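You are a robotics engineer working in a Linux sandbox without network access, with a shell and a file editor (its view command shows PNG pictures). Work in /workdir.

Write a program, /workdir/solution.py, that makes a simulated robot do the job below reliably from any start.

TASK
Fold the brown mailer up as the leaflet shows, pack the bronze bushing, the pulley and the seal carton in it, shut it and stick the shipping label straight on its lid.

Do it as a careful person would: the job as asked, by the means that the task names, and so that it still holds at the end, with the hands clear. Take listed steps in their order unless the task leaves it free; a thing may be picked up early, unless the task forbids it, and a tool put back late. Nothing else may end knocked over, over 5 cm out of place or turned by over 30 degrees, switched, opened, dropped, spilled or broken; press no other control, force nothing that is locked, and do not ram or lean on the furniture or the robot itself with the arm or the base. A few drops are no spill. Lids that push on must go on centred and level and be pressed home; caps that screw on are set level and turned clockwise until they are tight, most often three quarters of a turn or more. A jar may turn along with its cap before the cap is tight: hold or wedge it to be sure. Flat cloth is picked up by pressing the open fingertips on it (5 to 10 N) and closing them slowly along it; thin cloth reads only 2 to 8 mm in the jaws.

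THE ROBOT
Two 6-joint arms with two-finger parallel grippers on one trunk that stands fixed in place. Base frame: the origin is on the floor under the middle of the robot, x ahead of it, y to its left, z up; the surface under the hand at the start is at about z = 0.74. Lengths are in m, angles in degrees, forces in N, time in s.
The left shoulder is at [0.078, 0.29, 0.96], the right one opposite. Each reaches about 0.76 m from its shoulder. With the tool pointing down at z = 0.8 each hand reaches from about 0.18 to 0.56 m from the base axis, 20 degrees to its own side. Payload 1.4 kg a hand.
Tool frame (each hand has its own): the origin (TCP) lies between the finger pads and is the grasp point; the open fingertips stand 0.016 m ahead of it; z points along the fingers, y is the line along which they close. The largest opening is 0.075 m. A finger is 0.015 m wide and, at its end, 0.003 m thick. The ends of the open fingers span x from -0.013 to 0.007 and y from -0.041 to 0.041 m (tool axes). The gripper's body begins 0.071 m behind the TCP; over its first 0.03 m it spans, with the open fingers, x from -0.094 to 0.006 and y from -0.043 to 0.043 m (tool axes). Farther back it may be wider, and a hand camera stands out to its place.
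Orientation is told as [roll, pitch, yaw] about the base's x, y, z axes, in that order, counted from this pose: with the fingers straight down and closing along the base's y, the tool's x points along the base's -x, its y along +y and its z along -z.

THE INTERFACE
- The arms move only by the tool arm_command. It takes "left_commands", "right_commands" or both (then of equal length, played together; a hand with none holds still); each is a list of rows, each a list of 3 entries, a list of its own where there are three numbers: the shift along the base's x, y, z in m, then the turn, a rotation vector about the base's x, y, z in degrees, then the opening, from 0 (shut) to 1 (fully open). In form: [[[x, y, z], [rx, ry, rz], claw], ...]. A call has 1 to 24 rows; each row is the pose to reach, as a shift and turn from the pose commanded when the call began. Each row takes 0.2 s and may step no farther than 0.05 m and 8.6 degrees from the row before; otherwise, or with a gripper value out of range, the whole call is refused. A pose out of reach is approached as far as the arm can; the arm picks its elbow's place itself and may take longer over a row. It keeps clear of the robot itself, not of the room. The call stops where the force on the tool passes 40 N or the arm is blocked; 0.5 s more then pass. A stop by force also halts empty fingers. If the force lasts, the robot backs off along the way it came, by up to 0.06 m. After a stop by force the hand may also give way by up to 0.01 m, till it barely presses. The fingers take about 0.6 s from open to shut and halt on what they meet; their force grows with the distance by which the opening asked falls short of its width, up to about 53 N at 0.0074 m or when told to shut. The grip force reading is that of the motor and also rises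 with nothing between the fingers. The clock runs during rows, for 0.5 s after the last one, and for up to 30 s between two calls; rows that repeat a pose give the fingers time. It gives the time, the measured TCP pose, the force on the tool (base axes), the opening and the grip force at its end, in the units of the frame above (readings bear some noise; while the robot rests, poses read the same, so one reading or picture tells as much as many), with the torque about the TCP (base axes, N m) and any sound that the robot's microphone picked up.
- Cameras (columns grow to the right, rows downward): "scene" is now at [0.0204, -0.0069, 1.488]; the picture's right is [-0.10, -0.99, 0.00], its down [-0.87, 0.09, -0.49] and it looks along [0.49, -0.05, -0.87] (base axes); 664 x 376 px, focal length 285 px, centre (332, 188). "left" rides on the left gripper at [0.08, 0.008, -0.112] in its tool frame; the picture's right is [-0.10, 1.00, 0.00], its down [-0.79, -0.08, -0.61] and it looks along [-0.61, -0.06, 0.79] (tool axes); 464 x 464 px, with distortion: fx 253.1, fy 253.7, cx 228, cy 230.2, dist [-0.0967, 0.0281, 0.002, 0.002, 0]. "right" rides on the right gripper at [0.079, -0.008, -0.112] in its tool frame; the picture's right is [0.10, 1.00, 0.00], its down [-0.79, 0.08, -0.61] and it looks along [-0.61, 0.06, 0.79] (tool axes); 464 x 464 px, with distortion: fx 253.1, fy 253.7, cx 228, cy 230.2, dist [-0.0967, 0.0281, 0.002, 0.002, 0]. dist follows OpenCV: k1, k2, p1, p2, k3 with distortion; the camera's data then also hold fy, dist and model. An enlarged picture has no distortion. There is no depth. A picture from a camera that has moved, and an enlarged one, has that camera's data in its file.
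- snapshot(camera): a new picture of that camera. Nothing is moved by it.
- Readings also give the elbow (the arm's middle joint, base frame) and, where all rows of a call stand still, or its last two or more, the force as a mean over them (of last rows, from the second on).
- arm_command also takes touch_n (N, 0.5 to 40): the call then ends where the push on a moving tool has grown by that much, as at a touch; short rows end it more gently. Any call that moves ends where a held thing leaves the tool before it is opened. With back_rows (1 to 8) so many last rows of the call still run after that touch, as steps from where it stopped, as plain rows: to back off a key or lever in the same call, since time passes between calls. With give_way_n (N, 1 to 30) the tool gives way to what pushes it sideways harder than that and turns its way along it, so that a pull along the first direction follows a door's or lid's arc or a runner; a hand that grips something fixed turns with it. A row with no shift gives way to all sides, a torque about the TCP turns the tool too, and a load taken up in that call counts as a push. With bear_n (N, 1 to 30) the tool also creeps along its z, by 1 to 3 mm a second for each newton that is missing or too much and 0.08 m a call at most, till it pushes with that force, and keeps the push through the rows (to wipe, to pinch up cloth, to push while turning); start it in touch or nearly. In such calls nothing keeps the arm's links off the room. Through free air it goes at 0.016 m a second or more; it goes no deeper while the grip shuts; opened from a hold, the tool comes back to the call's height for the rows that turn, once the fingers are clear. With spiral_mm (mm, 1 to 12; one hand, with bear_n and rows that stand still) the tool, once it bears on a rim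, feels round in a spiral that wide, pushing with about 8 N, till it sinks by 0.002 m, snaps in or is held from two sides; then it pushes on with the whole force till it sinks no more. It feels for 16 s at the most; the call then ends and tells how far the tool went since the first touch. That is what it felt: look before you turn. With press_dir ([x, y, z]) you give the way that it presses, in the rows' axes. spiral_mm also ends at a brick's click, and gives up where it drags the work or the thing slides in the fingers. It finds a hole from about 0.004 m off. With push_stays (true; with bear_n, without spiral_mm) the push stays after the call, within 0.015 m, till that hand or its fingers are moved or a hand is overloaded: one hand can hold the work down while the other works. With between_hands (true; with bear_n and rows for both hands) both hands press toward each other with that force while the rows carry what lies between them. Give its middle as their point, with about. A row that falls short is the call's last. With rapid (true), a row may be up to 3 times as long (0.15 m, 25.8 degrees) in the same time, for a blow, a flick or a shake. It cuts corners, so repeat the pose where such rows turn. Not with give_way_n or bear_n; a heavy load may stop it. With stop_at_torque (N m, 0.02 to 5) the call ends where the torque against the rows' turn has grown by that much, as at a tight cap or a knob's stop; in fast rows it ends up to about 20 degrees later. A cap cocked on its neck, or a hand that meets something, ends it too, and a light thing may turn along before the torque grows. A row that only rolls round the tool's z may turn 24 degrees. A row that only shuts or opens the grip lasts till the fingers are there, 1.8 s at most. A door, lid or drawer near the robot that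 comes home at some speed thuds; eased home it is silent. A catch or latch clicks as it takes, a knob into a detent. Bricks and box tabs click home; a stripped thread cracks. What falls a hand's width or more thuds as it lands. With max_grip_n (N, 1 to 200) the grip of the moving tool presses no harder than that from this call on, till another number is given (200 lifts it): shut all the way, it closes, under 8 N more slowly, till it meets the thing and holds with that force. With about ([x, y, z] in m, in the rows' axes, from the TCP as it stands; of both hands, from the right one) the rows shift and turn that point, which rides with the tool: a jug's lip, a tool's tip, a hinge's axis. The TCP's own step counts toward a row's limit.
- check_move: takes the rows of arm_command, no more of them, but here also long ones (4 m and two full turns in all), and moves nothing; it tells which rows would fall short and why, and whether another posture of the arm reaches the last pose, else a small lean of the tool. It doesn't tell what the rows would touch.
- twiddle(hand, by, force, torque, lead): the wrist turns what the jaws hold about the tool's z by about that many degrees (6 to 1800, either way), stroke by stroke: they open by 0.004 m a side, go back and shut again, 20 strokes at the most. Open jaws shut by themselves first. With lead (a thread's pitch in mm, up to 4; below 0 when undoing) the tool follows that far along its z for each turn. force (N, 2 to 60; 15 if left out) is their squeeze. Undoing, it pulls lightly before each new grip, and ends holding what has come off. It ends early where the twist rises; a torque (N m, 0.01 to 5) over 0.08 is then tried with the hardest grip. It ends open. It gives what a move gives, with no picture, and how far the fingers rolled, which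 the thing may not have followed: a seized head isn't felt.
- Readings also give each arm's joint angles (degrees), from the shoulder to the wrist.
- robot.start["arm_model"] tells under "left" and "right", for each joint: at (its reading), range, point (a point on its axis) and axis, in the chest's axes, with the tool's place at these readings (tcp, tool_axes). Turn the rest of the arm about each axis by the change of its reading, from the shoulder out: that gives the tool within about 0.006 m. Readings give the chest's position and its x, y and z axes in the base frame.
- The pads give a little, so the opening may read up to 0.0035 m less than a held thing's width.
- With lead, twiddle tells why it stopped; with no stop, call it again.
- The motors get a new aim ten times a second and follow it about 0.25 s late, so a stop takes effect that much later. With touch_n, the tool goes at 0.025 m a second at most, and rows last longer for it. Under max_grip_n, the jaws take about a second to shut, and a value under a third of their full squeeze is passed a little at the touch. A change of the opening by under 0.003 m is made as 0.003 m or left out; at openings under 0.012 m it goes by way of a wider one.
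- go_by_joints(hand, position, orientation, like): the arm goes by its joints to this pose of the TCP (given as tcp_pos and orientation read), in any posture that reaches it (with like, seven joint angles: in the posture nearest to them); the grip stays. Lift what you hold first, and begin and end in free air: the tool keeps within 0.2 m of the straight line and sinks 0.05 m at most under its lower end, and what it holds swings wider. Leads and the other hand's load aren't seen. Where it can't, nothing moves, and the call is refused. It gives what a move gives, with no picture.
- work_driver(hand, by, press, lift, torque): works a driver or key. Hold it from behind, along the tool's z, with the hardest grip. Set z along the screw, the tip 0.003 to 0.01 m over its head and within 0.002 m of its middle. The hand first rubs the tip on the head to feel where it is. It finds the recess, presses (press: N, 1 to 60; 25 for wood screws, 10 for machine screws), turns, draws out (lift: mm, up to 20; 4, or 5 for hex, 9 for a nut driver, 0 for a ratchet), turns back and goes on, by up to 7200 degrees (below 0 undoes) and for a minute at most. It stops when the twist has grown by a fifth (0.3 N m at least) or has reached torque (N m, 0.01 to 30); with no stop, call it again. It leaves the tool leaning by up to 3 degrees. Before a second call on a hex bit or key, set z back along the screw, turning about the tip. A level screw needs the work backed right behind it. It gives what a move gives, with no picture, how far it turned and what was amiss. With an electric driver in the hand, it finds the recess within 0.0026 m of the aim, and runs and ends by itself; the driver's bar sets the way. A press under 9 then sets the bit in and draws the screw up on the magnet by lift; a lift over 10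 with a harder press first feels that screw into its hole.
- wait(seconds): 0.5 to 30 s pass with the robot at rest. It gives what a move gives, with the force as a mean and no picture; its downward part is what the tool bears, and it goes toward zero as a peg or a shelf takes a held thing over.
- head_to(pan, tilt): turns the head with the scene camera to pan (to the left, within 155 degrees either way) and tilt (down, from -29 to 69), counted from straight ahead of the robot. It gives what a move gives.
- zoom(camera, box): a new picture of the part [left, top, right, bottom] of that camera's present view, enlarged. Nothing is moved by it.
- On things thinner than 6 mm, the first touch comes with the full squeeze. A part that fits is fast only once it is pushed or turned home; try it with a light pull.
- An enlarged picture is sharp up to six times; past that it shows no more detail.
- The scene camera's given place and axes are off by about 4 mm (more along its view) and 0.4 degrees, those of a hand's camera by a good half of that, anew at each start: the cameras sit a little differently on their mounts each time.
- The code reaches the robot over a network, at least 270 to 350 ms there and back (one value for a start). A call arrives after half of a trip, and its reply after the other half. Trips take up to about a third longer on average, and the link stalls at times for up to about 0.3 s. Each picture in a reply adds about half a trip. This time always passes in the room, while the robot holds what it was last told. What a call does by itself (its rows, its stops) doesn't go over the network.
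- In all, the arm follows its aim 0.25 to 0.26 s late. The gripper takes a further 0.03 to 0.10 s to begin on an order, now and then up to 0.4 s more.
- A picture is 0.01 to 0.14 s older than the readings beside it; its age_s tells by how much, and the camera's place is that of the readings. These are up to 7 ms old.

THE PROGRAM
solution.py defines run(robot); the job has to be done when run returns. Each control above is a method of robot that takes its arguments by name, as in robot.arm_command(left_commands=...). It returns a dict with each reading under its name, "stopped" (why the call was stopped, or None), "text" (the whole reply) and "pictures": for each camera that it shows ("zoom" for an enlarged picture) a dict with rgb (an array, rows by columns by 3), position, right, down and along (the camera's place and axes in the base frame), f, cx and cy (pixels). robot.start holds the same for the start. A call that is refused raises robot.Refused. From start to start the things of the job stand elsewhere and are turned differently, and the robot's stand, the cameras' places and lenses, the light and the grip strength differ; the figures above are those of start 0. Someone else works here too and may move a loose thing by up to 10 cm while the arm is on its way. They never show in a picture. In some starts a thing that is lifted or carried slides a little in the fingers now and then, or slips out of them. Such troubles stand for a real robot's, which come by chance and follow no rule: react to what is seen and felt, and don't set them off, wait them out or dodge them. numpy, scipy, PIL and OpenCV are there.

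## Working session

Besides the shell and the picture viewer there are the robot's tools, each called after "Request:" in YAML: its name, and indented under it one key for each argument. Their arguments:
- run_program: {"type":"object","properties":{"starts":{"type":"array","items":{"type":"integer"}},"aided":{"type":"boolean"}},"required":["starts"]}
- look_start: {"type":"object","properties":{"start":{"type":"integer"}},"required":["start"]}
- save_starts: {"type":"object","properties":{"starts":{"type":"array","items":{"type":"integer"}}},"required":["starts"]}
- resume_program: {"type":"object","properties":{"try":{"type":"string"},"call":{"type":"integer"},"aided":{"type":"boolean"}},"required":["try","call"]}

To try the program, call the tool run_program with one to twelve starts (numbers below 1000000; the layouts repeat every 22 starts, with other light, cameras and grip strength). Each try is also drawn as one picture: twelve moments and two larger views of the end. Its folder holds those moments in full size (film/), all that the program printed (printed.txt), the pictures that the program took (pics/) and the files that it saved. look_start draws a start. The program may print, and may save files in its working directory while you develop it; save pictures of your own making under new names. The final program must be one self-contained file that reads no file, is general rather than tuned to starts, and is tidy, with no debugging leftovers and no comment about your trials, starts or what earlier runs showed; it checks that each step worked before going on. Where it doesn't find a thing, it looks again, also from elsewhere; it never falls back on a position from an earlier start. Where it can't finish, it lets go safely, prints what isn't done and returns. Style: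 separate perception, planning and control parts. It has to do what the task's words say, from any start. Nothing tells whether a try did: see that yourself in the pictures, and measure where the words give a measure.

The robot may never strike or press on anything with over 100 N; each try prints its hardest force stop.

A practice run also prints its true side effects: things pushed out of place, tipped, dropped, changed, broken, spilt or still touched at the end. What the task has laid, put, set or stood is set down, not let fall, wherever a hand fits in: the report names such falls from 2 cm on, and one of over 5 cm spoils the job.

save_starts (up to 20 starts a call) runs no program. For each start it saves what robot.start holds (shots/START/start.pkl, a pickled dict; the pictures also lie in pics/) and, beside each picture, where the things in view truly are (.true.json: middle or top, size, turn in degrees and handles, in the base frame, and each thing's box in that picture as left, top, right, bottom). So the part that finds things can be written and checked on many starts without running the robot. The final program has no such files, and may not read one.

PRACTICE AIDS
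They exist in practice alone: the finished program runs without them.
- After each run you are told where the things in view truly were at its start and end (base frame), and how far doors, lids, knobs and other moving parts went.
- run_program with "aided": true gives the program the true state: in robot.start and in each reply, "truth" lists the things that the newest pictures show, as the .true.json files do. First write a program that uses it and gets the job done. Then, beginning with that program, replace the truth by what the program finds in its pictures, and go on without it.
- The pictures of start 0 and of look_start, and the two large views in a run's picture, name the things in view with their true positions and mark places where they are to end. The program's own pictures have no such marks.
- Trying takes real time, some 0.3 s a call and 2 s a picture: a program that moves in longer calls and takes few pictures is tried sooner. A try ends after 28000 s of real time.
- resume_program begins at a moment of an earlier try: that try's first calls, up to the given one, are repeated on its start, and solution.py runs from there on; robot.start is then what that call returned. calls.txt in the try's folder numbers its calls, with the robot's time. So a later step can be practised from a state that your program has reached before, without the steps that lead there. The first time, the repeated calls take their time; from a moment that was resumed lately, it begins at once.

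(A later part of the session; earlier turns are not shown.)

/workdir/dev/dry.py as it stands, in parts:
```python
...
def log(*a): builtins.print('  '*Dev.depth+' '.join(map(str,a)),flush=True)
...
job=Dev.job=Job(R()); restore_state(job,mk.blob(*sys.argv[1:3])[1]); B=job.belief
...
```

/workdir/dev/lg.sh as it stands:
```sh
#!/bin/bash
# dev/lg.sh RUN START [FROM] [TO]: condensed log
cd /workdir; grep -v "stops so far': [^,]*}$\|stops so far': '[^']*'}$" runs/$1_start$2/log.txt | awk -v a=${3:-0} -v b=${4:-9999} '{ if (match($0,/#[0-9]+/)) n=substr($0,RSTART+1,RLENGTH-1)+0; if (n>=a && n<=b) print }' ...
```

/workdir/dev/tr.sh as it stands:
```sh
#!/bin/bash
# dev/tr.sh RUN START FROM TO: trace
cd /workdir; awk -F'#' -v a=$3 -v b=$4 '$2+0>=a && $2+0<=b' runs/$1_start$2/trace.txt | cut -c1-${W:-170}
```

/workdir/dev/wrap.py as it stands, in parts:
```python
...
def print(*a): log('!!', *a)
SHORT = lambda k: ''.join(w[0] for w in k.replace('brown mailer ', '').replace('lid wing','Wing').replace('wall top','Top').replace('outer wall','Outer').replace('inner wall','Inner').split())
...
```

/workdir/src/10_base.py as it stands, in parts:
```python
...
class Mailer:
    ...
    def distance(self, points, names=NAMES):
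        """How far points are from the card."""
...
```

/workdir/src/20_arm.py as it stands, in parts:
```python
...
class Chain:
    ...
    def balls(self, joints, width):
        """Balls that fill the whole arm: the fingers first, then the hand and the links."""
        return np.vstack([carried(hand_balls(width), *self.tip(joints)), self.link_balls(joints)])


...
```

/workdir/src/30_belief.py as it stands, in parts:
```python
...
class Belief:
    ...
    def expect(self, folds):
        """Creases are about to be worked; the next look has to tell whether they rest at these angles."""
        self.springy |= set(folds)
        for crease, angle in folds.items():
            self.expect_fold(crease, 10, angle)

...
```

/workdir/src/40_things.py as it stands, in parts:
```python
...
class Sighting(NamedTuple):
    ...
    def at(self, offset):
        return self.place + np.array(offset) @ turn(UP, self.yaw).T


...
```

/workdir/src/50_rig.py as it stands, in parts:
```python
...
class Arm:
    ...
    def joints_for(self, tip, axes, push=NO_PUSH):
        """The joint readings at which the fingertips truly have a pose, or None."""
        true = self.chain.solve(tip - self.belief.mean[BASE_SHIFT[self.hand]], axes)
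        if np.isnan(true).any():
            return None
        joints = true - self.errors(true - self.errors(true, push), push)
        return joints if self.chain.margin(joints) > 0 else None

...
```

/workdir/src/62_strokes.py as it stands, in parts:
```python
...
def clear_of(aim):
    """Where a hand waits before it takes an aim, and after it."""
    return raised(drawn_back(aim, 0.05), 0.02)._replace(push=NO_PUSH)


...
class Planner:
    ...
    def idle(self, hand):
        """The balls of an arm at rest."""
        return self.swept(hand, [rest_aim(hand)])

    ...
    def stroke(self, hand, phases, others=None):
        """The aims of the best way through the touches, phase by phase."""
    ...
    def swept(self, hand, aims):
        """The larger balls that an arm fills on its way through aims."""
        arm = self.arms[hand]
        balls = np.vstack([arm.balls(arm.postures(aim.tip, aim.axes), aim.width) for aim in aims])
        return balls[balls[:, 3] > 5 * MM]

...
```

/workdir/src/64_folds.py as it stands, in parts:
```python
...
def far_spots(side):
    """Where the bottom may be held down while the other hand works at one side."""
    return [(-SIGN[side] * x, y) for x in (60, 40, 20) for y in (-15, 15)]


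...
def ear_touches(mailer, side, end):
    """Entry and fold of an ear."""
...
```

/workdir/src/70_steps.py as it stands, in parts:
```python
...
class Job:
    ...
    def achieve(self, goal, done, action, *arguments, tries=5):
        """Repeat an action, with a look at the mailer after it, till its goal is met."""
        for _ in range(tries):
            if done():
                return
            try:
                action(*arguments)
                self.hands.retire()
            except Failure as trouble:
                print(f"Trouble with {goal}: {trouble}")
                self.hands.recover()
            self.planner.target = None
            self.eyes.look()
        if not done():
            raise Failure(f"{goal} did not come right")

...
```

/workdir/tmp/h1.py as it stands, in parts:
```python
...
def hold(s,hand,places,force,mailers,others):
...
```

```bash
cd /workdir && cat src/55_eyes.py; sed -n 1,30p src/40_things.py; cat dev/dry.py dev/dd.sh dev/mk.py
```

```text
# ======================================================================================
# Perception in action: taking the pictures that the estimate needs
# ======================================================================================

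HEAD_TILT = 56.0


class Eyes:
    def __init__(self, rig, belief):
        self.rig, self.belief = rig, belief
        self.overview = None

    def survey(self, pan=0.0, tilt=HEAD_TILT):
        self.rig.turn_head(pan, tilt)
        self.overview = self.rig.view("scene")
        return self.overview

    def view_of(self, points, margin):
        """An enlarged picture of the scene that holds some points and a margin round them."""
        camera = self.belief.camera(self.overview)[0]
        pixels, border = camera.project(points), margin * camera.scale_at(points.mean(0))
        size = np.array([camera.width, camera.height])
        return self.rig.view("scene", np.r_[np.clip(pixels.min(0) - border, 0, size - 20), np.clip(pixels.max(0) + border, 20, size)])

    def fit_flat(self, view, start=None, reaches=(8, 5, 3, 2)):
        """Take a view of the flat blank into the estimate if its edges fit."""
        mean, cov, matches = fit_edges(self.belief, [view], start, reaches)
        if match_share(matches) < 0.6:
            return False
        self.belief.mean, self.belief.cov, self.belief.seen = mean, cov, mean[:ANGLES.stop].copy()
        return True

    def find_flat_blank(self):
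        for pan, tilt in ((0, HEAD_TILT), (0, HEAD_TILT + 6), (12, HEAD_TILT), (-12, HEAD_TILT)):
            centre = search_flat_blank(self.belief, self.survey(pan, tilt))[1]
            view = self.view_of(np.array([[*centre, TABLE_Z]]), 0.27)
            self.belief.expect_place(0.02, 5, *search_flat_blank(self.belief, view)[1:])
            if self.fit_flat(view):
                self.belief.colours["scene"] = colours_round_blank(self.belief, view)
                self.belief.table = Table(self.belief, self.overview)
                return
        raise Failure("the flat mailer was not found")

    def calibrate_with(self, hand):
        """Learn an arm's errors from its camera's view of the flat blank. Returns the colours seen, or None."""
        view = self.rig.view(hand)
        if self.fit_flat(view, align_hand_view(self.belief, view), (5, 3, 2)):
            return colours_round_blank(self.belief, view)
        return None

    def look(self, polish=True):
        """Bring the estimate of the mailer up to date."""
        belief = self.belief
        for crease, spread in zip(CREASES, belief.spread()[ANGLES] / DEG):
            if crease in belief.springy:
                belief.expect_fold(crease, max(spread, 5))
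        for margin in (0.03, 0.13, 0.05):
            belief.expect_place(0.01, 3)
            view = self.view_of(np.vstack([corners_of(belief.mailer(state)) for state in (belief.mean, belief.seen)]), margin)
            search = ShapeSearch(belief, view)
            state = self.best_fit(search, polish)
            misfit = search.misfit(state)
            if misfit < 400 and search.camera.shows(search.camera.project(corners_of(belief.mailer(state))), 0).all():
                break
            belief.mean[:ANGLES.stop] = state
            belief.expect({crease: None for crease in belief.springy})
        mailer = belief.mailer(state)
        if mailer.angles["lid"] > 25 and min(mailer.angles[side + " inner wall"] for side in HANDS) > 80:
            wings = {side + " lid wing": 92 for side in HANDS}
            state = np.r_[state[PLACEMENT], [*mailer.folded({**wings, **lid_seen(mailer, view, search.camera)}).angles.values()] * np.array(DEG)]
        belief.trust(state, 0.01, 3, 2)
        belief.seen = state
        if misfit > 4000:
            raise Failure("the mailer does not look as it should")

    def best_fit(self, search, polish):
        """The state that explains a view best, out of those that its silhouette and its edges suggest."""
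        view, (best, second, *_) = search.view, search.candidates(self.belief.seen)

        def chosen(fits):
            return max(fits, key=lambda fit: search.fine_score(fit[0]) + 10 * fit[1])[0]

        fits = [self.fitted(view, best, 4), self.fitted(view, np.r_[best[PLACEMENT], self.belief.mean[ANGLES]], 6, (10, 7, 5, 3, 2))]
        if polish:
            fits += [self.fitted(view, search.polished(state), 1.5) for state, _ in fits] + [self.fitted(view, second, 4)]
            fits += [self.fitted(view, search.ears_sought(chosen(fits)), 2)]
        return chosen(fits)

    def glance(self):
        """Bring the mailer's place up to date; hands may hide or bend parts of it."""
        belief = self.belief
        for margin in (0.03, 0.13):
            near = copy.deepcopy(belief)
            near.trust(belief.mean[:ANGLES.stop], 0.01, 3, 2)
            view = self.view_of(corners_of(belief.mailer()), margin)
            state = self.fitted(view, ShapeSearch(near, view).candidates(belief.seen)[0], 2)[0]
            moved = np.linalg.norm(state[:2] - belief.mean[:2])
            belief.mean[PLACEMENT] = belief.seen[PLACEMENT] = state[PLACEMENT]
            if moved < margin:
                return

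    def fitted(self, view, state, folds, reaches=(5, 3, 2)):
        """A state of the mailer, refined by its edges, and how many more samples of them fit than do not."""
        near = copy.deepcopy(self.belief)
        near.trust(state, 0.003, 1, folds)
        mean, _, matches = fit_edges(near, [view], None, reaches)
        return mean[:ANGLES.stop], sum(2 * matched - seen for matched, seen in matches.values())

    def spot(self, name, near, reach=0.05):
        """A close look at a thing that should be near a place."""
        view = self.view_of(near[None], reach + 0.06)
        sighting = find_thing(name, self.belief, view, near, reach)
        return facing_feeder(sighting, self.belief, view) if name == LABEL and near[2] > FEEDER_TOP - MM else sighting

    def find(self, name):
        """Seek a thing where it was, then all over the table, then also with the head turned."""
        belief = self.belief
        height, side = (FEEDER_TOP, -1) if name == LABEL else (TABLE_Z, 1)

        def guesses():
            if name in belief.things:
                yield belief.things[name].place, 0.4
            for pan in (0, 25 * side):
                if pan:
                    self.survey(pan)
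                for y in (0.35 * side, 0.0, -0.35 * side):
                    zone = np.array([(belief.table.front + belief.table.back) / 2, y, height])
                    yield find_thing(name, belief, self.view_of(zone[None], 0.26), zone, 0.34).place, 0.6

        pose, sightings = self.overview, []
        for near, convincing in guesses():
            sightings.append(self.spot(name, near))
            if sightings[-1].quality > convincing:
                break
        if self.overview is not pose:
            self.survey()
        sighting = max(sightings, key=lambda sighting: sighting.quality)
        if sighting.quality < 0.35:
            raise Failure(f"the {name} was not found")
        belief.things[name] = sighting
        return sighting

    def sight_from(self, hand, name, near, reach):
        """A thing as a hand's camera sees it, or None."""
        sighting = find_thing(name, self.belief, self.rig.view(hand), near, reach)
        return sighting if sighting.quality > 0.5 else None


def rings(*layers):
    return MM * np.array([(radius * cos(a), radius * sin(a), z) for radius, z in layers for a in range(0, 360, 20)])


def block(x, y, z):
    return MM * np.array([(a * x, b * y, c * z) for a in (-0.5, 0.5) for b in (-0.5, 0.5) for c in (0, 1)])


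CARTON, PULLEY, BUSHING, LABEL = "seal carton", "pulley", "bronze bushing", "shipping label"
PARTS = (CARTON, PULLEY, BUSHING)
SHAPES = {
    CARTON: block(50, 40, 17),
    PULLEY: rings((21, 0), (21, 17)),
    BUSHING: rings((19.5, 0), (19.5, 3), (15, 18)),
    LABEL: block(76, 70, 0),
}
FEEDER_TOP = TABLE_Z + 0.075
FEEDER_MIDDLE = np.array([0.0, 0.048, 0.0])  # from the middle of the label that it offers


class Sighting(NamedTuple):
    """The middle of a thing's foot, its yaw, and how well the picture shows it there (1 at best)."""
    place: np.ndarray
    yaw: float
    quality: float

    def at(self, offset):
        return self.place + np.array(offset) @ turn(UP, self.yaw).T
"python3 dev/dry.py RUN MARK [LAST] [python] : runs the plans with an ideal robot and ideal card"
import sys,os; sys.path.insert(0,'/workdir/dev'); import mk,pickle,numpy as np
os.makedirs('/workdir/tmp/dry%d'%os.getpid(),exist_ok=True); os.chdir('/workdir/tmp/dry%d'%os.getpid())
exec(compile(mk.source(sys.argv[3] if len(sys.argv)>3 else 8),'solution.py','exec'))
def log(*a): builtins.print('  '*Dev.depth+' '.join(map(str,a)),flush=True)
Dev.tell=float(os.environ.get('TELL',8))
class R:
    start=pickle.load(open('/workdir/shots/5/start.pkl','rb')); Refused=KeyError
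job=Dev.job=Job(R()); restore_state(job,mk.blob(*sys.argv[1:3])[1]); B=job.belief
def play(s,rows,hold=0,may_slip=0,**o):
    n=max(map(len,rows.values())); gap=1; mar=99; low=9; body=9
    for k in range(n):
        for h,r in rows.items(): a=s.arms[h]; a.row=r[min(k,len(r)-1)]; a.joints=a.row.wanted; a.width=max(a.row.width,getattr(Dev,'held',{}).get(h,0)); mar=min(mar,a.chain.margin(a.joints))
        L={h:a.balls() for h,a in s.arms.items()}
        gap=min(gap,gap_between(*L.values())); low=min([low]+[(L[h][66:,2]-L[h][66:,3]).min()-TABLE_Z for h in rows]); body=min([body]+[room_to_body(s.arms[h].chain.balls(s.arms[h].row.command,s.arms[h].width)[:-12]).min() for h in rows])
    Dev.n+=1
    if gap<0.022 or mar<4 or low<0.008 or body<-0.006: log('!',[f.name for f in traceback.extract_stack()[-5:-1]],list(rows),'gap %.0f margin %.0f low %.0f body %.0f'%(gap*1e3,mar,low*1e3,body*1e3))
    return {}
Rig.play=play; Rig.settle=Rig.turn_head=Rig.wait=Rig.resync=lambda *a,**k:None
def look(s,**k): B.trust(B.mean[:22].copy(),.01,3,2); B.seen=B.mean[:22].copy()
def glance(s): B.seen[:6]=B.mean[:6]
Eyes.look,Eyes.glance=look,glance
Eyes.find=lambda s,n:B.things[n]; Eyes.sight_from=lambda s,h,n,*a:B.things[n]
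Eyes.spot=lambda s,n,near,reach=.05:Sighting(near,job.mailer.yaw,float(reach>.04))
_grip=Hands.grip
def grip(s,h,f,width=0.0,push=NO_PUSH):
    t=job.planner.target; Dev.held={h:Dev.cw-.002 if t in PARTS else .058 if width else 0}; job.rig.clicks+=1; return _grip(s,h,f,width,push)
_pc=plan_carry
def plan_carry(*a):
    c=_pc(*a); Dev.cw=c.width; return c
_open=Hands.open
def open_(s,*a): Dev.held={}; _open(s,*a)
Hands.grip,Hands.open=grip,open_
if len(sys.argv)>4: exec(sys.argv[4])
t=time.time()
for Dev.step,(name,step) in list(enumerate(job.steps()))[Dev.step:LAST+1]:
    log('#%d == %s (%.0f s)'%(Dev.n,name,time.time()-t)); step()
log('ok',Dev.n,'%.0f s'%(time.time()-t))
#!/bin/bash
# dev/dd.sh RUN_startN [LAST] [python]: dry run from the end of the bearings
cd /workdir; m=$(grep -m1 "== laying out\|== making room" runs/$1/log.txt | grep -o "^#[0-9]*" | tr -d '#')
OMP_NUM_THREADS=1 OPENBLAS_NUM_THREADS=1 timeout 560 python3 dev/dry.py $1 $m ${2:-8} "Dev.step=1;$3" > tmp/dry_$1.txt 2>&1
"python3 dev/mk.py LAST_STEP [RUN MARK] : builds a logging solution.py;  python3 dev/mk.py final : the plain program"
import sys,glob,pickle
def plain(): return ''.join(open(f).read() for f in sorted(glob.glob('/workdir/src/*.py')))
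def source(last): return plain()+open('/workdir/dev/wrap.py').read()+'LAST=%s\n'%last
def blob(run,mark):
    d=(glob.glob('/workdir/runs/%s'%run)+glob.glob('/workdir/runs/%s_*'%run))[0]; return d,pickle.load(open(d+'/marks.pkl','rb'))[mark]
if __name__=='__main__':
    s=plain() if sys.argv[1]=='final' else source(sys.argv[1])
    if len(sys.argv)>2:
        d,b=blob(*sys.argv[2:4]); s+='\nRESUME='+repr(b)+'\n'; print(d.split('/')[-1],'call',sys.argv[3])
    if len(sys.argv)>4: s+=open(sys.argv[4]).read()
    compile(s,'solution.py','exec'); open('/workdir/solution.py','w').write(s)
```

```bash
cd /workdir && for r in runs/109_* runs/110_* runs/114_*; do echo "$(basename $r): $(grep -h 'Trouble\|FAILED\|CRASH' $r/log.txt | sed 's/^#[0-9]* *//; s/Trouble with //' | cut -c1-70 | tr '\n' '|' | cut -c1-330)"; done; cat dev/seg.py | head -30; cat dev/wrap.py | head -120
```

```text
109_start1: !! dragging the blank: the right hand cannot reach [ 0.6 -0.1  0.8]|!! dragging the blank: the right hand cannot reach [ 0.5 -0.1  0.8]|!! the left front ear: the left hand is held up|
109_start10: !! the back wall: stopped in row 4 (right hand): the force on the tool|!! the left front ear: the left hand is held up|FAILED right hand out of reach, approached as far as the arm can: row |
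109_start11: 
109_start12: !! dragging the blank: the right hand cannot reach [ 0.5 -0.1  0.8]|!! the front wall: stopped in row 4 (left hand): the force on the tool|
109_start15: !! setting the pulley aside: the pulley has been moved|!! setting the pulley aside: the pulley has been moved|!! setting the pulley aside: the pulley has been moved|FAILED setting the pulley aside did not come right|
109_start16: !! dragging the blank: stopped in row 13 (left hand): the force on the|  !! the left inner wall: stopped in row 1 (left hand): the force on t|
109_start18: !! the left front ear: the left hand is held up|
109_start19: !! dragging the blank: the right hand cannot reach [0.6 0.  0.7]|!! dragging the blank: the right hand cannot reach [ 0.5 -0.1  0.7]|!! dragging the blank: stopped in row 13 (left hand): the force on the|!! the left front ear: the left hand is held up|!! the left side wall: stopped in row 4 (right hand): the force on the|!! pack
109_start21: !! the front wall: the finger missed the flap's edge|!! the front wall: the finger missed the flap's edge|!! the front wall: the finger missed the flap's edge|FAILED the front wall did not come right|
109_start3: !! the left front ear: the left hand is held up|
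109_start4: !! setting the pulley aside: the pulley has been moved|!! setting the pulley aside: the pulley has been moved|!! setting the pulley aside: the pulley has been moved|FAILED setting the pulley aside did not come right|
109_start6: !! the left front ear: the left hand is held up|
110_start15: !! setting the pulley aside: the pulley may have been moved|!! the left front ear: the left hand is held up|!! the left side wall: stopped in row 4 (right hand): the force on the|
110_start21: !! the tuck flap: a finger has slid over the flap|FAILED the tuck flap did not come right|
110_start22: !! setting the bronze bushing aside: the bronze bushing is not square |!! setting the bronze bushing aside: the bronze bushing is not square |!! setting the bronze bushing aside: the bronze bushing is not square |!! dragging the blank: the right hand cannot reach [ 0.6 -0.1  0.7]|!! the tuck flap: stopped in row 13 (left hand): 
110_start24: !! the tuck flap: stopped in row 13 (left hand): the arm was blocked (|!! the front wall: a finger has slid over the flap|  !! dragging the blank: the right hand has no room for its work|  !! dragging the blank: the right hand has no room for its work|  !! dragging the blank: the right hand has no room for its work|  !! dragging
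110_start29: !! the left front ear: the left hand is held up|
110_start31: !! the tuck flap: a finger has slid over the flap|!! the tuck flap: a finger has slid over the flap|!! the front wall: stopped in row 4 (left hand): the force on the tool|!! the left front ear: the left hand is held up|!! the right side wall: stopped in row 4 (left hand): the force on the|
110_start32: !! the left front ear: the left hand is held up|!! the lid: the left hand has no room for its work|!! the lid: the left hand has no room for its work|!! the lid: the left hand has no room for its work|!! the lid: the left hand has no room for its work|!! the lid: the left hand has no room for its work|FAILED the lid did not come
110_start35: FAILED the pulley was not found|
110_start36: !! setting the bronze bushing aside: the bronze bushing is not square |!! setting the bronze bushing aside: the bronze bushing is not square |!! the left front ear: the left hand is held up|
110_start39: !! the front wall: stopped in row 12 (left hand): the force on the too|!! the left front ear: the left hand is held up|!! packing the pulley: the pulley is not square in the grip|!! packing the bronze bushing: stopped in row 5 (left hand): the held |
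110_start4: !! setting the pulley aside: the pulley may have been moved|!! the tuck flap: a finger has slid over the flap|!! the tuck flap: a finger has slid over the flap|!! the tuck flap: a finger has slid over the flap|!! the tuck flap: a finger has slid over the flap|!! the tuck flap: a finger has slid over the flap|FAILED the tuck flap
110_start42: !! the left front ear: the left hand is held up|
114_start101: FAILED the right side wall did not come right|
114_start102:   !! dragging the blank: stopped in row 9 (left hand): the force on th|!! the left front ear: the left hand is held up|!! packing the bronze bushing: the bronze bushing is not square in the|!! packing the bronze bushing: the bronze bushing is not square in the|!! packing the bronze bushing: the bronze bushing is not square in th
114_start106: !! setting the bronze bushing aside: the bronze bushing is not square |  !! dragging the blank: the left hand cannot reach [0.6 0.2 0.8]|  !! dragging the blank: the left hand cannot reach [0.6 0.2 0.8]|  !! dragging the blank: the left hand cannot reach [0.6 0.2 0.8]|  !! dragging the blank: the left hand cannot reach [0.6 0.2 
114_start111: !! setting the pulley aside: stopped in row 4 (left hand): the held th|!! setting the pulley aside: the pulley is not square in the grip|!! setting the pulley aside: stopped in row 5 (left hand): the held th|  !! dragging the blank: the right hand cannot reach [ 0.5 -0.   0.8]|  !! dragging the blank: the right hand cannot reach
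114_start21: !! the front wall: left hand out of reach, approached as far as the ar|!! the front wall: the mailer has been moved|!! the left front ear: the left hand is held up|!! the right side wall: righting the back wall did not come right|!! the right side wall: the mailer does not look as it should|FAILED the mailer does not look as it 
114_start22: 
114_start24: 
114_start31: !! the left front ear: the left hand is held up|!! the right side wall: righting the back wall did not come right|!! the right side wall: righting the back wall did not come right|!! the left side wall: left hand out of reach, approached as far as th|!! the left side wall: stopped in row 6 (left hand): the force on the |!! the l
114_start32: !! the left front ear: the left hand is held up|!! packing the bronze bushing: stopped in row 4 (left hand): the held |
114_start35: !! setting the bronze bushing aside: the bronze bushing was not found|!! the front wall: stopped in row 12 (left hand): the force on the too|!! the right back ear: the right hand has no room for its work|!! the right front ear: the right hand is held up|!! the right front ear: the mailer does not look as it should|FAILED the mai
114_start36: !! the front wall: stopped in row 3 (left hand): the force on the tool|!! the left front ear: the left hand is held up|!! packing the seal carton: the seal carton is not square in the grip|
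114_start4: 
"""dev/seg.py RUN 'goal' [nth] starts...: trace lines of the nth attempt at a goal (from log call numbers)"""
import sys,re
run,goal,nth=sys.argv[1],sys.argv[2],int(sys.argv[3]); pat=sys.argv[4]
for s in sys.argv[5:]:
    L=open(f'runs/{run}_start{s}/log.txt').read().splitlines()
    idx=[i for i,l in enumerate(L) if re.search(r'#\d+ > '+goal+'$',l)]
    if len(idx)<nth: continue
    i=idx[nth-1]; ind=len(L[i])-len(L[i].lstrip()); a=int(re.search(r'#(\d+)',L[i])[1]); b=9999
    for l in L[i+1:]:
        m=re.match(r'( *)#(\d+) look',l)
        if m and len(m[1])>ind: a=int(m[2])
        if m and len(m[1])<=ind: b=int(m[2]); break
    print('==',s)
    for l in open(f'runs/{run}_start{s}/trace.txt'):
        m=re.match(r'#(\d+)',l)
        if m and a<=int(m[1])<=b and re.search(pat,l) and ' 21' not in l.split('lag')[0][-6:]: print(l.rstrip()[:130])


# ---------------------------------------------------------------- development wrapper
import pickle, time, traceback, builtins
np.set_printoptions(suppress=True, precision=1, linewidth=220)
_log = open('log.txt', 'w')
def log(*a): builtins.print('  ' * Dev.depth + ' '.join(map(str, a)), file=_log, flush=True)
def print(*a): log('!!', *a)
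SHORT = lambda k: ''.join(w[0] for w in k.replace('brown mailer ', '').replace('lid wing','Wing').replace('wall top','Top').replace('outer wall','Outer').replace('inner wall','Inner').split())
class Dev:
    n = 0; truth = {}; now = {}; marks = {}; views = []; job = None; last = None; npic = 0; depth = 0; step = 0; shown = {}; trace = True; keep = True
_trace = open('trace.txt', 'w')
class Proxy:
    def __init__(s, robot): s._r = robot; s.start = robot.start; s.Refused = robot.Refused; s.note(robot.start)
    def note(s, r):
        Dev.last = r
        for t in r.get('truth') or []:
            Dev.truth[t['name']] = t
            if 'now' in t: Dev.now[t['name'].replace('brown mailer ', '')] = t['now']
    def __getattr__(s, name):
        def call(**kw):
            try: r = getattr(s._r, name)(**kw)
            except s.Refused as e: log('#%d REFUSED' % Dev.n, str(e)[:200]); raise
            Dev.n += 1; s.note(r)
            ex = {k: v for k, v in r.items() if not k.startswith(('left_', 'right_', 'chest', 'head', 'truth', 'pict', 'text', 'time', 'left joints', 'right joints', 'stopped in', 'stops so far')) and v is not None and v != ''}
            if ex: log('#%d EXTRA' % Dev.n, str(ex)[:260])
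            return r
        return call
def viewdata(v, rgb=True): return (v.name, {k: x for k, x in v.picture.items() if rgb or k != 'rgb'}, v.joints, v.widths)
def plain(b):
    d = dict(b.__dict__); d['colours'] = {k: tuple(v) for k, v in d['colours'].items()}; d['things'] = {k: tuple(v) for k, v in d['things'].items()}
    t = d['table']; d['table'] = t and (t.front, t.back, (t.bare > .9)); return d
def unplain(b, d):
    b.__dict__.update(d); b.colours = {k: Colours(*v) for k, v in d['colours'].items()}; b.things = {k: Sighting(*v) for k, v in d['things'].items()}
    if d['table']: b.table = Table.__new__(Table); b.table.front, b.table.back, b.table.bare = d['table']
    return b
def snapshot_state(job):
    ov = job.eyes.overview
    import zlib
    return zlib.compress(pickle.dumps(dict(n=Dev.n, step=Dev.step, truth=Dev.truth, belief=plain(job.belief), rows={h: tuple(a.row) for h, a in job.rig.arms.items()},
        reads={h: (a.joints, a.width) for h, a in job.rig.arms.items()}, overview=ov and viewdata(ov, False), label=job.label_grip, gripping=job.hands.gripping)))
def restore_state(job, blob):
    import zlib
    d = pickle.loads(zlib.decompress(blob)); Dev.n = d['n']; Dev.step = d['step']; Dev.truth = {**d['truth'], **Dev.truth}; unplain(job.belief, d['belief']); job.label_grip = d['label']; job.hands.gripping = d['gripping']
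    for h, a in job.rig.arms.items(): a.row = Row(*d['rows'][h]); a.joints, a.width = d['reads'][h]
    if d['overview']:
        n, p, j, w = d['overview']; job.eyes.overview = View(n, dict(p, rgb=np.zeros((376, 664, 3), np.uint8)), j, w)
def mark(): Dev.marks[str(Dev.n)] = snapshot_state(Dev.job)
def changed():
    c = {SHORT(k): round(v) for k, v in sorted(Dev.now.items()) if abs(v - Dev.shown.get(k, 0)) > 2.5}
    Dev.shown.update({k: v for k, v in Dev.now.items() if SHORT(k) in c}); return ' '.join('%s=%d' % kv for kv in c.items())
def where():
    m = Dev.truth.get('brown mailer'); return '(%.0f,%.0f,%.0f%s)' % (m['centre'][0] * 1e3, m['centre'][1] * 1e3, m['yaw'], ' tilt %s' % m['tilt'] if m['tilt'] else '') if m else ''
def wrapped(cls, name, after, before=None):
    f = getattr(cls, name)
    def g(s, *a, **k):
        t = time.time(); x = before and before(s, *a, **k)
        r = f(s, *a, **k); after(s, r, a, time.time() - t); return r
    setattr(cls, name, g)
_play = Rig.play
def play(s, rows, hold=0, may_slip=0, **o):
    try: return _play(s, rows, hold, may_slip, **o)
    finally:
        M = Dev.job.mailer; out = []
        for h in rows:
            a = s.arms[h]; p = a.pose()[0]; f = lambda v: '[%.0f %.0f %.0f]' % tuple(v)
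            out.append('%s %s lag%s F%s w%.0f' % (h[0], f(M.axes.T @ (p - M.origin) * 1e3), f(M.axes.T @ (a.aim().tip - p) * 1e3), f(M.axes.T @ a.force), a.width * 1e3))
        last = getattr(Dev, 'traced', {}); c = {k: v for k, v in Dev.now.items() if abs(v - last.get(k, 0)) > 1.5}; Dev.traced = {**last, **c}
        w = where(); builtins.print('#%d' % Dev.n, ' | '.join(out), w if w != getattr(Dev, 'w', '') else '', ' '.join('%s=%.0f' % (SHORT(k), v) for k, v in sorted(c.items())), file=_trace, flush=True); Dev.w = w
Rig.play = play
def _view(s, v, a, t):
    Dev.npic += 1
    if Dev.keep:
        n, p, j, w = viewdata(v); Dev.views.append(dict(view=(n, dict(p, rgb=cv2.imencode('.png', p['rgb'])[1]), j, w), n=Dev.n, prior=pickle.dumps(dict(plain(Dev.job.belief), table=None)), truth=Dev.last.get('truth'), now=dict(Dev.now)))
wrapped(Rig, 'view', _view)
def _look(tag):
    def after(s, r, a, t):
        M = s.belief.mailer(); m = Dev.truth.get('brown mailer')
        err = ' '.join('%s%+.0f' % (SHORT(k), M.angles[k] - v) for k, v in sorted(Dev.now.items()) if k in M.angles and abs(M.angles[k] - v) > 5) if tag == 'look' else ''
        log('#%d %s p%d %.0fs' % (Dev.n, tag, Dev.npic - 1, t), where(), 'd(%.0f,%.0f,%.0f)' % (*(M.origin[:2] - m['centre'][:2]) * 1e3, wrap(M.yaw - m['yaw'])) if m else '(%.0f,%.0f,%.0f) %s' % (*M.origin[:2] * 1e3, M.yaw, {SHORT(k): round(v) for k, v in M.angles.items() if k in s.belief.springy}), changed() if tag == 'look' else '', 'ERR ' + err if err else '')
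    return after
wrapped(Eyes, 'look', _look('look')); wrapped(Eyes, 'glance', _look('glance'))
def _thing(name, r, tag):
    t = Dev.truth.get(name)
    log('#%d %s %s p%d' % (Dev.n, tag, name, Dev.npic - 1), 'NONE' if r is None else '(%.0f,%.0f,%.0f) q%.2f' % (*r.place[:2] * 1e3, r.yaw, r.quality), 'true (%.0f,%.0f,%.0f,%.0f) tilt %s' % (*np.array(t['centre']) * 1e3, t['yaw'], t['tilt']) if t else '')
wrapped(Eyes, 'spot', lambda s, r, a, t: _thing(a[0], r, 'spot')); wrapped(Eyes, 'sight_from', lambda s, r, a, t: _thing(a[1], r, 'hand'))
wrapped(Eyes, 'calibrate_with', lambda s, r, a, t: r is None and log('#%d calibration view unfit' % Dev.n))
wrapped(Eyes, 'find_flat_blank', lambda s, r, a, t: log('table %.3f %.3f' % (s.belief.table.front, s.belief.table.back), where()))
_room = require_room
def require_room(hand, cost, *a):
    if cost > getattr(Dev, 'tell', 15): log('cost', hand, '%.0f' % cost, inspect_name())
    _room(hand, cost, *a)
_best = best_option
def best_option(options):
    hand, plan = _best(options); a = plan if isinstance(plan, (Pinch, Carry)) else None
    M = Dev.job.mailer; cost = min(o[0] for o in options)
    if isinstance(plan, Pinch): log('pinch', hand, np.round((plan.hinge - M.origin) @ M.axes * 1e3)[:2], 'z', np.round(plan.axes[:, 2] @ M.axes, 2).tolist(), 'tilt', plan.tilt, 'cost %.1f' % cost)
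    elif isinstance(plan, Carry): log('carry lean %.0f cost %.1f' % (np.degrees(np.arccos(-plan.take.axes[2, 2])), cost))
    else: log('plan', hand, 'z', np.round(plan[0].axes[:, 2] @ M.axes, 2).tolist(), 'x', np.round(plan[0].axes[:, 0] @ M.axes, 1).tolist(), 'cost %.1f' % cost)
    return hand, plan
_pl = plan_label
def plan_label(p, m):
    r = _pl(p, m); log('label at yaw %.0f' % m.yaw, [int(v) for v in r[2]], 'take lean %.0f' % np.degrees(np.arccos(-r[1][0].axes[2, 2])), 'cost %.1f' % r[0]); return r
_carry = plan_carry
def plan_carry(*a):
    c = _carry(*a); M = Dev.job.mailer
    log('carry take lean %.0f put tilt %.0f z' % (np.degrees(np.arccos(-c.take.axes[2, 2])), np.degrees(np.arccos(min(c.put.axes[2] @ c.take.axes[2], 1)))), np.round(c.put.axes[:, 2] @ M.axes, 2).tolist(), 'x', np.round(c.put.axes[:, 0] @ M.axes, 1).tolist()); return c
def inspect_name(): return '<'.join(f.name for f in traceback.extract_stack()[-3:-5:-1])
_achieve = Job.achieve
def achieve(s, goal, done, action, *arguments, **k):
    def act(*a):
        mark()
        log('#%d > %s' % (Dev.n, goal)); builtins.print('>', goal, file=_trace); Dev.depth += 1
        try: action(*a)
        finally: Dev.depth -= 1
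    _achieve(s, goal, done, act, *arguments, **k)
Job.achieve = achieve
def run(robot):
    if 'left_tcp_pos' not in robot.start: robot.start.update({k: v for k, v in pickle.load(open('/workdir/shots/0/start.pkl', 'rb')).items() if k != 'truth'})
    job = Dev.job = Job(Proxy(robot)); t = time.time()
```

```bash
cd /workdir && python3 dev/seg.py 114 'the left front ear' 1 '^#\d+ l' 21 32 22 24; python3 dev/seg.py 114 'the right front ear' 1 '^#\d+ r' 32 22
```

```text
== 21
#366 l [-80 -130 70] lag[1 4 3] F[1 2 0] w0
#367 l [-90 -110 16] lag[1 4 1] F[1 -1 3] w0
#368 l [-91 -102 8] lag[-0 -1 0] F[0 -1 2] w0
#369 l [-115 -78 8] lag[-1 1 1] F[1 -2 2] w0  fw=84 lfe=-29
#370 l [-128 -56 14] lag[-2 4 1] F[1 -2 2] w0  fw=88 lfe=-1
#371 l [-120 -43 24] lag[0 12 4] F[-0 -4 1] w0  fw=95 lfe=30
#372 l [-103 -42 27] lag[9 23 7] F[-4 -6 1] w0 (400,134,-92)
#373 l [-118 -42 96] lag[1 0 4] F[1 1 -1] w0  lfe=5
== 32
#327 l [-93 -123 73] lag[3 3 3] F[-1 3 0] w0 (397,134,-89)
#328 l [-94 -108 16] lag[2 2 1] F[2 -0 2] w0
#329 l [-92 -105 6] lag[0 1 1] F[0 -1 2] w0
#330 l [-116 -77 8] lag[-0 0 1] F[1 -2 2] w0  fw=83 lfe=-28
#331 l [-127 -55 13] lag[-2 3 2] F[1 -3 -0] w0  fw=86 lfe=-0
#332 l [-119 -39 25] lag[-1 8 3] F[0 -3 0] w0  fw=95 lfe=32
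#333 l [-103 -40 27] lag[8 20 6] F[-4 -5 1] w0 (400,132,-91)
#334 l [-93 -53 27] lag[23 27 -2] F[-9 -2 4] w0 (401,132,-91) fw=97 lO=-2 lT=2
#335 l [-99 -41 98] lag[2 1 2] F[2 1 -2] w0 (401,131,-91) fw=95 lfe=5 lO=0
== 22
#341 l [-94 -123 74] lag[1 3 2] F[0 1 0] w0
#342 l [-96 -109 17] lag[1 3 1] F[1 0 2] w0
#343 l [-97 -104 7] lag[1 -0 1] F[0 1 2] w0
#344 l [-117 -73 10] lag[-1 -1 -0] F[1 -3 1] w0  fw=86 lfe=-25
#345 l [-129 -53 14] lag[-2 6 3] F[1 -3 2] w0  lfe=6
#346 l [-117 -38 24] lag[3 12 5] F[-1 -4 1] w0  fw=95 lfe=33
#347 l [-91 -21 28] lag[4 3 4] F[-2 -2 2] w0 (400,133,-89) fw=92 lfe=101
#351 l [-105 -25 31] lag[-1 3 1] F[0 2 -0] w0  lfe=98
#352 l [-122 -26 88] lag[0 -1 2] F[1 -0 -1] w0
== 24
#299 l [-91 -122 73] lag[1 3 1] F[1 3 -0] w0
#300 l [-94 -111 14] lag[2 5 2] F[-0 1 2] w0
#301 l [-93 -105 5] lag[1 1 0] F[-1 -0 2] w0
#302 l [-93 -104 6] lag[1 -0 0] F[1 0 2] w0
#303 l [-116 -76 9] lag[-0 -2 -1] F[0 -3 2] w0  fw=84 lfe=-28
#304 l [-129 -54 15] lag[-1 1 0] F[2 -3 1] w0  fw=92 lfe=1
#305 l [-120 -38 27] lag[0 7 2] F[0 -3 1] w0  fw=94 lfe=34
#306 l [-104 -32 30] lag[10 11 5] F[-4 -4 0] w0 (409,135,-90) lfe=66
#307 l [-67 -32 27] lag[-2 5 -1] F[-2 -0 -1] w0  fw=85 lfe=152
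#308 l [-61 -48 20] lag[1 6 1] F[-1 5 -0] w0 (408,136,-90) fw=72 lfe=172
#310 l [-102 -26 33] lag[-1 3 1] F[-0 3 -2] w0  fw=78 lfe=97
#311 l [-119 -25 91] lag[-0 -3 1] F[-0 0 -1] w0
== 32
#416 r [106 -117 75] lag[0 2 1] F[-0 -1 0] w0
#417 r [92 -109 17] lag[-2 2 2] F[3 -1 1] w0
#418 r [86 -106 8] lag[1 1 1] F[3 -2 1] w0
#419 r [86 -107 8] lag[1 1 1] F[2 -0 1] w0
#420 r [86 -105 9] lag[1 -0 -0] F[2 -2 2] w0
#421 r [112 -84 9] lag[3 2 1] F[-3 1 -1] w0  fw=83 rfe=-30
#422 r [124 -57 13] lag[-1 1 2] F[-3 0 -1] w0  fw=93 rfe=2
#423 r [117 -34 25] lag[-1 4 2] F[2 -4 0] w0  rfe=37
#424 r [95 -23 30] lag[-4 1 3] F[3 -3 2] w0  rfe=87
#425 r [65 -30 22] lag[-1 3 2] F[3 -1 2] w0  fw=82 rfe=142
#426 r [57 -47 15] lag[-3 4 6] F[-0 5 -1] w0  fw=74 rfe=172
#428 r [101 -28 29] lag[-1 6 4] F[-1 2 -2] w0  fw=78 rfe=97
#429 r [142 -2 64] lag[0 3 3] F[0 -1 -2] w0
#432 r [633 -129 220] lag[1 0 -0] F[3 2 2] w0
== 22
#387 r [110 -118 75] lag[-1 4 2] F[-0 -0 2] w0
#388 r [92 -109 18] lag[1 3 2] F[2 -1 0] w0
#389 r [88 -107 9] lag[3 2 1] F[2 -2 0] w0
#390 r [90 -105 10] lag[-0 0 0] F[3 -2 0] w0
#391 r [115 -80 8] lag[1 1 2] F[-4 1 -2] w0  fw=85 rfe=-26
#392 r [123 -52 16] lag[-1 1 2] F[-3 1 -2] w0  fw=93 rfe=8
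#393 r [114 -32 24] lag[-2 6 4] F[2 -4 1] w0  rfe=42
#394 r [85 -20 29] lag[-1 -1 1] F[3 -2 2] w0  fw=90 rfe=107
#396 r [55 -46 19] lag[-1 3 2] F[2 -3 1] w0  fw=81 rfe=172
#398 r [104 -25 25] lag[-2 3 5] F[-1 3 -2] w0  rfe=98
#399 r [147 0 61] lag[-1 -1 5] F[-0 -0 -1] w0
#402 r [630 -148 220] lag[2 -0 -0] F[2 1 1] w0
```

```bash
cd /workdir && python3 dev/seg.py 114 'the left front ear' 1 '.' 31; W=200 dev/lg.sh 114 31 | sed -n '/left front ear/,/right side wall/p' | head -40
```

```text
== 31
#341 r [75 -7 69] lag[-1 4 1] F[4 -4 0] w0
#343 r [41 8 34] lag[14 -26 -21] F[1 1 3] w0 (391,143,-87 tilt 2) bw=77 l=-18 rbe=-25
#344 r [46 5 4] lag[9 -23 2] F[1 -1 14] w0 (391,143,-86) bw=74 l=-32 rbe=-22
#346 l [-63 -111 71] lag[0 2 -1] F[0 0 2] w0
#347 l [-88 -107 16] lag[-0 3 1] F[1 -1 1] w0
#348 l [-92 -103 8] lag[-1 -0 -1] F[1 -0 4] w0
#349 l [-116 -78 8] lag[-1 1 0] F[3 2 -0] w0  fw=90 lfe=-25
#350 l [-128 -56 12] lag[-1 5 3] F[1 -1 -2] w0  lfe=0
#351 l [-119 -42 25] lag[-0 13 3] F[0 -5 -1] w0  fw=95 lfe=32
#352 l [-109 -42 27] lag[15 23 6] F[-8 -6 3] w0 (391,142,-86)
#353 l [-122 -38 99] lag[-0 -2 2] F[1 1 -2] w0  lfe=5 rbe=-20
#354 r [83 23 70] lag[0 -0 2] F[-2 2 -1] w0 (390,141,-87) l=-10 rbe=-26
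#359 r [630 -180 220] lag[1 2 0] F[2 2 1] w0
#318 > the left front ear
  #318 > easing the front wall
  #339 look p67 4s (401,134,-90) d(-1,-0,-0) fw=81 l=-10 
!! Trouble with the left front ear: the left hand is held up
#362 look p70 6s (390,141,-87) d(-0,0,0) bw=75 fw=95 lfe=5 rbe=-26 tf=53 
#362 > the left front ear
  #362 > easing the front wall
  #381 look p73 6s (388,148,-86) d(-1,-0,-0) fw=81 
#402 look p76 13s (388,148,-86) d(-1,-0,-0) bw=81 lfe=88 rbe=-29 ERR l-5
#402 > the right back ear
#426 look p79 7s (389,143,-87) d(-1,-1,0) bw=73 l=-2 rbe=96 
#426 > the right front ear
#449 look p82 4s (389,143,-87) d(-1,-0,0) fw=78 rfe=96 
#449 == rolling the side walls (1525 s)
#449 > the right side wall
```

```bash
cd /workdir && dev/tr.sh 114 31 296 362 | cut -c1-150; W=200 dev/lg.sh 114 31 200 345 | cut -c1-200; sed -n 120,160p dev/wrap.py
```

```text
#296 r [54 -15 7] lag[0 -1 6] F[3 -2 1] w0 (401,134,-90) l=-7
#297 r [54 -16 3] lag[0 -0 2] F[-1 1 18] w0  
#299 l [-133 103 69] lag[1 3 4] F[2 -5 -1] w0  
#300 l [-105 105 19] lag[1 3 1] F[-0 -1 1] w0  
#301 l [-101 108 11] lag[2 -0 -1] F[-0 -0 2] w0  
#302 l [-100 107 10] lag[1 0 1] F[0 0 1] w0  
#303 l [-98 106 9] lag[-1 1 2] F[0 -2 2] w0  
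#304 l [-97 107 8] lag[-2 1 2] F[1 -2 1] w0  
#305 l [-120 78 11] lag[-3 1 3] F[-1 4 -1] w0  lbe=-13
#306 l [-128 46 16] lag[-2 3 4] F[-1 5 -1] w0  lbe=24
#307 l [-112 27 26] lag[-0 3 4] F[-2 4 -2] w0  lbe=67
#308 l [-88 23 26] lag[2 -0 4] F[-3 0 -1] w0  lbe=107
#309 l [-62 38 22] lag[1 -2 0] F[-2 -4 2] w0  lbe=158
#310 l [-55 44 22] lag[1 -0 0] F[-1 -6 3] w0 (401,134,-91) lbe=172 rbe=-35
#312 l [-102 25 31] lag[-2 1 1] F[1 -2 2] w0  lbe=97
#313 l [-140 3 72] lag[-1 1 2] F[0 0 -1] w0  
#314 r [77 -10 69] lag[-0 -1 2] F[-2 0 -2] w0  
#315 l [-362 -138 219] lag[-3 -4 1] F[1 -0 -2] w0  
#317 r [635 -136 218] lag[-1 -1 2] F[3 2 2] w0  
#320 r [86 -8 64] lag[0 -0 1] F[2 -4 0] w0  
#322 r [55 -15 12] lag[-1 -1 2] F[3 -3 1] w0  
#323 r [55 -15 5] lag[-0 -1 3] F[-1 -0 14] w0 (402,134,-91) 
#325 l [-57 -33 97] lag[2 2 1] F[-1 -4 1] w0  
#326 l [-54 -24 58] lag[-1 -7 -3] F[0 0 1] w0  
#327 l [-51 -17 53] lag[-4 -14 -6] F[-0 1 2] w0  l=-9
#328 l [-52 -21 54] lag[-3 -9 -6] F[-1 -1 2] w0  
#329 l [-54 -28 55] lag[-1 -2 -7] F[-1 -1 1] w0  l=-13
#330 l [-54 -29 55] lag[-1 -2 -7] F[0 1 1] w0  
#331 l [-51 -40 53] lag[-3 -14 -5] F[0 4 0] w0  
#332 l [-54 -53 45] lag[-1 -15 0] F[0 6 0] w0 (401,134,-90) fw=81 lfe=-43
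#333 l [-56 -31 47] lag[1 -0 0] F[-0 -2 0] w0  
#334 l [-56 -27 106] lag[1 -4 2] F[1 0 -2] w0  l=-10
#335 r [88 -11 62] lag[-2 2 3] F[-2 3 -2] w0  
#336 l [-366 -148 221] lag[1 4 -1] F[3 -1 -1] w0  tf=21
#338 r [635 -134 218] lag[-0 -2 2] F[2 1 2] w0  
#341 r [75 -7 69] lag[-1 4 1] F[4 -4 0] w0  
#343 r [41 8 34] lag[14 -26 -21] F[1 1 3] w0 (391,143,-87 tilt 2) bw=77 l=-18 rbe=-25
#344 r [46 5 4] lag[9 -23 2] F[1 -1 14] w0 (391,143,-86) bw=74 l=-32 rbe=-22
#346 l [-63 -111 71] lag[0 2 -1] F[0 0 2] w0  
#347 l [-88 -107 16] lag[-0 3 1] F[1 -1 1] w0  
#348 l [-92 -103 8] lag[-1 -0 -1] F[1 -0 4] w0  
#349 l [-116 -78 8] lag[-1 1 0] F[3 2 -0] w0  fw=90 lfe=-25
#350 l [-128 -56 12] lag[-1 5 3] F[1 -1 -2] w0  lfe=0
#351 l [-119 -42 25] lag[-0 13 3] F[0 -5 -1] w0  fw=95 lfe=32
#352 l [-109 -42 27] lag[15 23 6] F[-8 -6 3] w0 (391,142,-86) 
#353 l [-122 -38 99] lag[-0 -2 2] F[1 1 -2] w0  lfe=5 rbe=-20
#354 r [83 23 70] lag[0 -0 2] F[-2 2 -1] w0 (390,141,-87) l=-10 rbe=-26
#355 l [-365 -102 218] lag[-1 -1 2] F[1 -0 -2] w0  tf=53
#359 r [630 -180 220] lag[1 2 0] F[2 2 1] w0  
#228 look p53 9s (399,47,-56) d(-1,0,-0) bw=96 lbe=-38 rbe=-38 ERR bw+13 l-26 tf+18
#228 > the front wall
  cost left 142 hold<held_stroke
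#258 look p56 5s (366,61,-62) d(-0,-1,0) bw=90 fw=96 lfe=-45 rfe=-45 ERR l-6
#258 == folding the ears (811 s)
#258 > the left back ear
  #258 > shifting the mailer
  #270 look p58 4s (400,133,-90) d(-1,-0,-0) bw=87 fw=90 
  #270 > easing the back wall
  #292 look p61 4s (401,133,-90) d(-1,-0,-0) bw=80 
#318 look p64 4s (401,134,-91) d(-1,-0,0) lbe=97 l=-7 rbe=-35 
#318 > the left front ear
  #318 > easing the front wall
  #339 look p67 4s (401,134,-90) d(-1,-0,-0) fw=81 l=-10 
!! Trouble with the left front ear: the left hand is held up
    job = Dev.job = Job(Proxy(robot)); t = time.time()
    if 'RESUME' in globals(): restore_state(job, RESUME)
    try:
        if 'experiment' in globals() and experiment(job): return
        for Dev.step, (name, step) in list(enumerate(job.steps()))[Dev.step:LAST + 1]:
            mark(); log('#%d == %s (%.0f s)' % (Dev.n, name, time.time() - t)); step()
        log('FINISHED'); mark()
    except Failure as e: Dev.depth = 0; log('FAILED', e)
    except Exception: Dev.depth = 0; log('CRASH', traceback.format_exc()[-900:])
    finally:
        pickle.dump(Dev.views, open('views.pkl', 'wb')); pickle.dump(Dev.marks, open('marks.pkl', 'wb')); log('calls', Dev.n, 'real %.0f s' % (time.time() - t))
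```

```bash
cd /workdir && cat > tmp/h31.py <<'EOF'
B.expect({"front wall":81,"lid":-10}); M=job.mailer
print({SHORT(k):round(v) for k,v in M.angles.items()})
P=job.planner
aims=sum(P.stroke("left",ear_touches(M,"left","front"),P.idle("right")),[])
aim=P.hold("right",[M.at(*s,2.8) for s in far_spots("left")],15,[M],P.swept("left",aims))
c=clear_of(aim)
log("tip",(aim.tip-M.origin)@M.axes*1e3,"hover",(c.tip-M.origin)@M.axes*1e3,"z",np.round(aim.axes[:,2]@M.axes,2).tolist(),"x",np.round(aim.axes[:,0]@M.axes,2).tolist())
arm=job.rig.arms["right"]
for s in np.linspace(0,1,6):
    t=c.tip+s*(aim.tip-c.tip); b=arm.balls(arm.joints_for(t,aim.axes),0.0)
    d=M.distance(b[:,:3])-b[:,3]; big=b[:,3]>0.005; i=np.flatnonzero(big)[d[big].argmin()]
    log("%.1f"%s,i,len(b),"gap %.0f"%(d[i]*1e3),(b[i,:3]-M.origin)@M.axes*1e3,"r %.0f"%(b[i,3]*1e3))
sys.exit()
EOF
python3 dev/dry.py 114_start31 318 3 "$(cat tmp/h31.py)"; grep -n "def hand_balls" -A28 src/20_arm.py; grep -n "def link_balls" -A16 src/20_arm.py
```

```text
!! {'fw': 81, 'bw': 79, 'l': -10, 'tf': 22, 'lfe': -44, 'lbe': 95, 'lO': 0, 'lT': 0, 'lI': 0, 'lW': 0, 'rfe': -45, 'rbe': -35, 'rO': 0, 'rT': 0, 'rI': 0, 'rW': 0}
tip [ 56.2 -10.8   5.7] hover [ 75.3 -24.1  69.9] z [-0.38, 0.27, -0.88] x [0.39, -0.82, -0.42]
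0.0 16 112 gap 26 [ 81.5 -35.2  93.3] r 5
0.2 20 112 gap 25 [ 79.4 -34.8  91.5] r 7
0.4 24 112 gap 23 [ 77.9 -35.1  92.6] r 10
0.6 28 112 gap 20 [ 77.2 -36.1  96.5] r 12
0.8 24 112 gap 21 [ 70.2 -29.7  66.9] r 10
1.0 65 112 gap 17 [60.3 45.1 97.6] r 12
46:def hand_balls(width):
47-    finger = FINGER_BALLS + [0, width / 2, 0, 0]
48-    return np.vstack([finger, finger * [1, -1, 1, 1], BODY_BALLS])
49-
50-
51-def carried(balls, tips, axes):
52-    """Balls of the tool's frame at one pose or at many."""
53-    centres = balls[:, :3] @ np.swapaxes(axes, -1, -2) + tips[..., None, :]
54-    return np.concatenate([centres, np.broadcast_to(balls[:, 3:], centres.shape[:-1] + (1,))], -1)
55-
56-
57-class Chain:
58-    """The six joints of one arm."""
59-
60-    def __init__(self, hand):
61-        self.side = 1 if hand == "left" else -1
62-        y, mirror = 0.3 * self.side, -self.side
63-        self.base = np.array([0.06, y, TABLE_Z])
64-        self.zero = np.radians([0, 0, 90, 90, 90, 0])
65-        self.limits = np.radians([[-148, 173], [-88, 118], [20, 175], [-88, 88], [2, 178], [-118, 118]])
66-        self.points = np.array(
67-            [[0.06, y, 0.919], [0.08, y, 0.96], [0.08, y, 1.224], [0.325, y, 1.284], [0.3645, y, 1.21], [0.325, y, 1.1747]]
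68-        )
69-        self.axes = np.array([[0, 0, mirror], [0, 1, 0], [0, 1, 0], [0, 1, 0], [-mirror, 0, 0], [0, 0, -mirror]], float)
70-        self.tcp = np.array([0.281, y, 1.0436])
71-
72-    def forward(self, joints):
73-        """TCP, tool axes, and a point and the direction of each joint's axis."""
74-        rotation, shift, points, axes = np.eye(3), np.zeros(3), [], []
137:    def link_balls(self, joints):
138-        """Balls (x, y, z, radius) that fill the links, for one posture or for many."""
139-        heading = -self.side * joints[..., :1]
140-
141-        def along(angle):
142-            return np.concatenate([np.sin(angle) * np.cos(heading), np.sin(angle) * np.sin(heading), np.cos(angle)], -1)
143-
144-        pitch = joints[..., 1:4].sum(-1, keepdims=True) - np.pi
145-        shoulder = self.base + 0.22 * UP + 0.02 * along(0 * pitch + np.pi / 2)
146-        elbow = shoulder + UPPER_ARM * along(joints[..., 1:2])
147-        wrist = elbow + FOREARM * along(joints[..., 1:2] + joints[..., 2:3] - FOREARM_BEND)
148-        centre = wrist - WRIST_LINK * along(pitch)
149-        motor = centre + 0.04 * along(pitch + np.pi / 2)
150-        links = ((motor, centre, 0.04, 2), (wrist, motor, 0.042, 3), (elbow, wrist, 0.045, 7), (shoulder, elbow, 0.045, 5))
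151-        return np.concatenate([
152-            np.concatenate([np.linspace(a, b, count, axis=-2), np.full(a.shape[:-1] + (count, 1), radius)], -1)
153-            for a, b, radius, count in links
```

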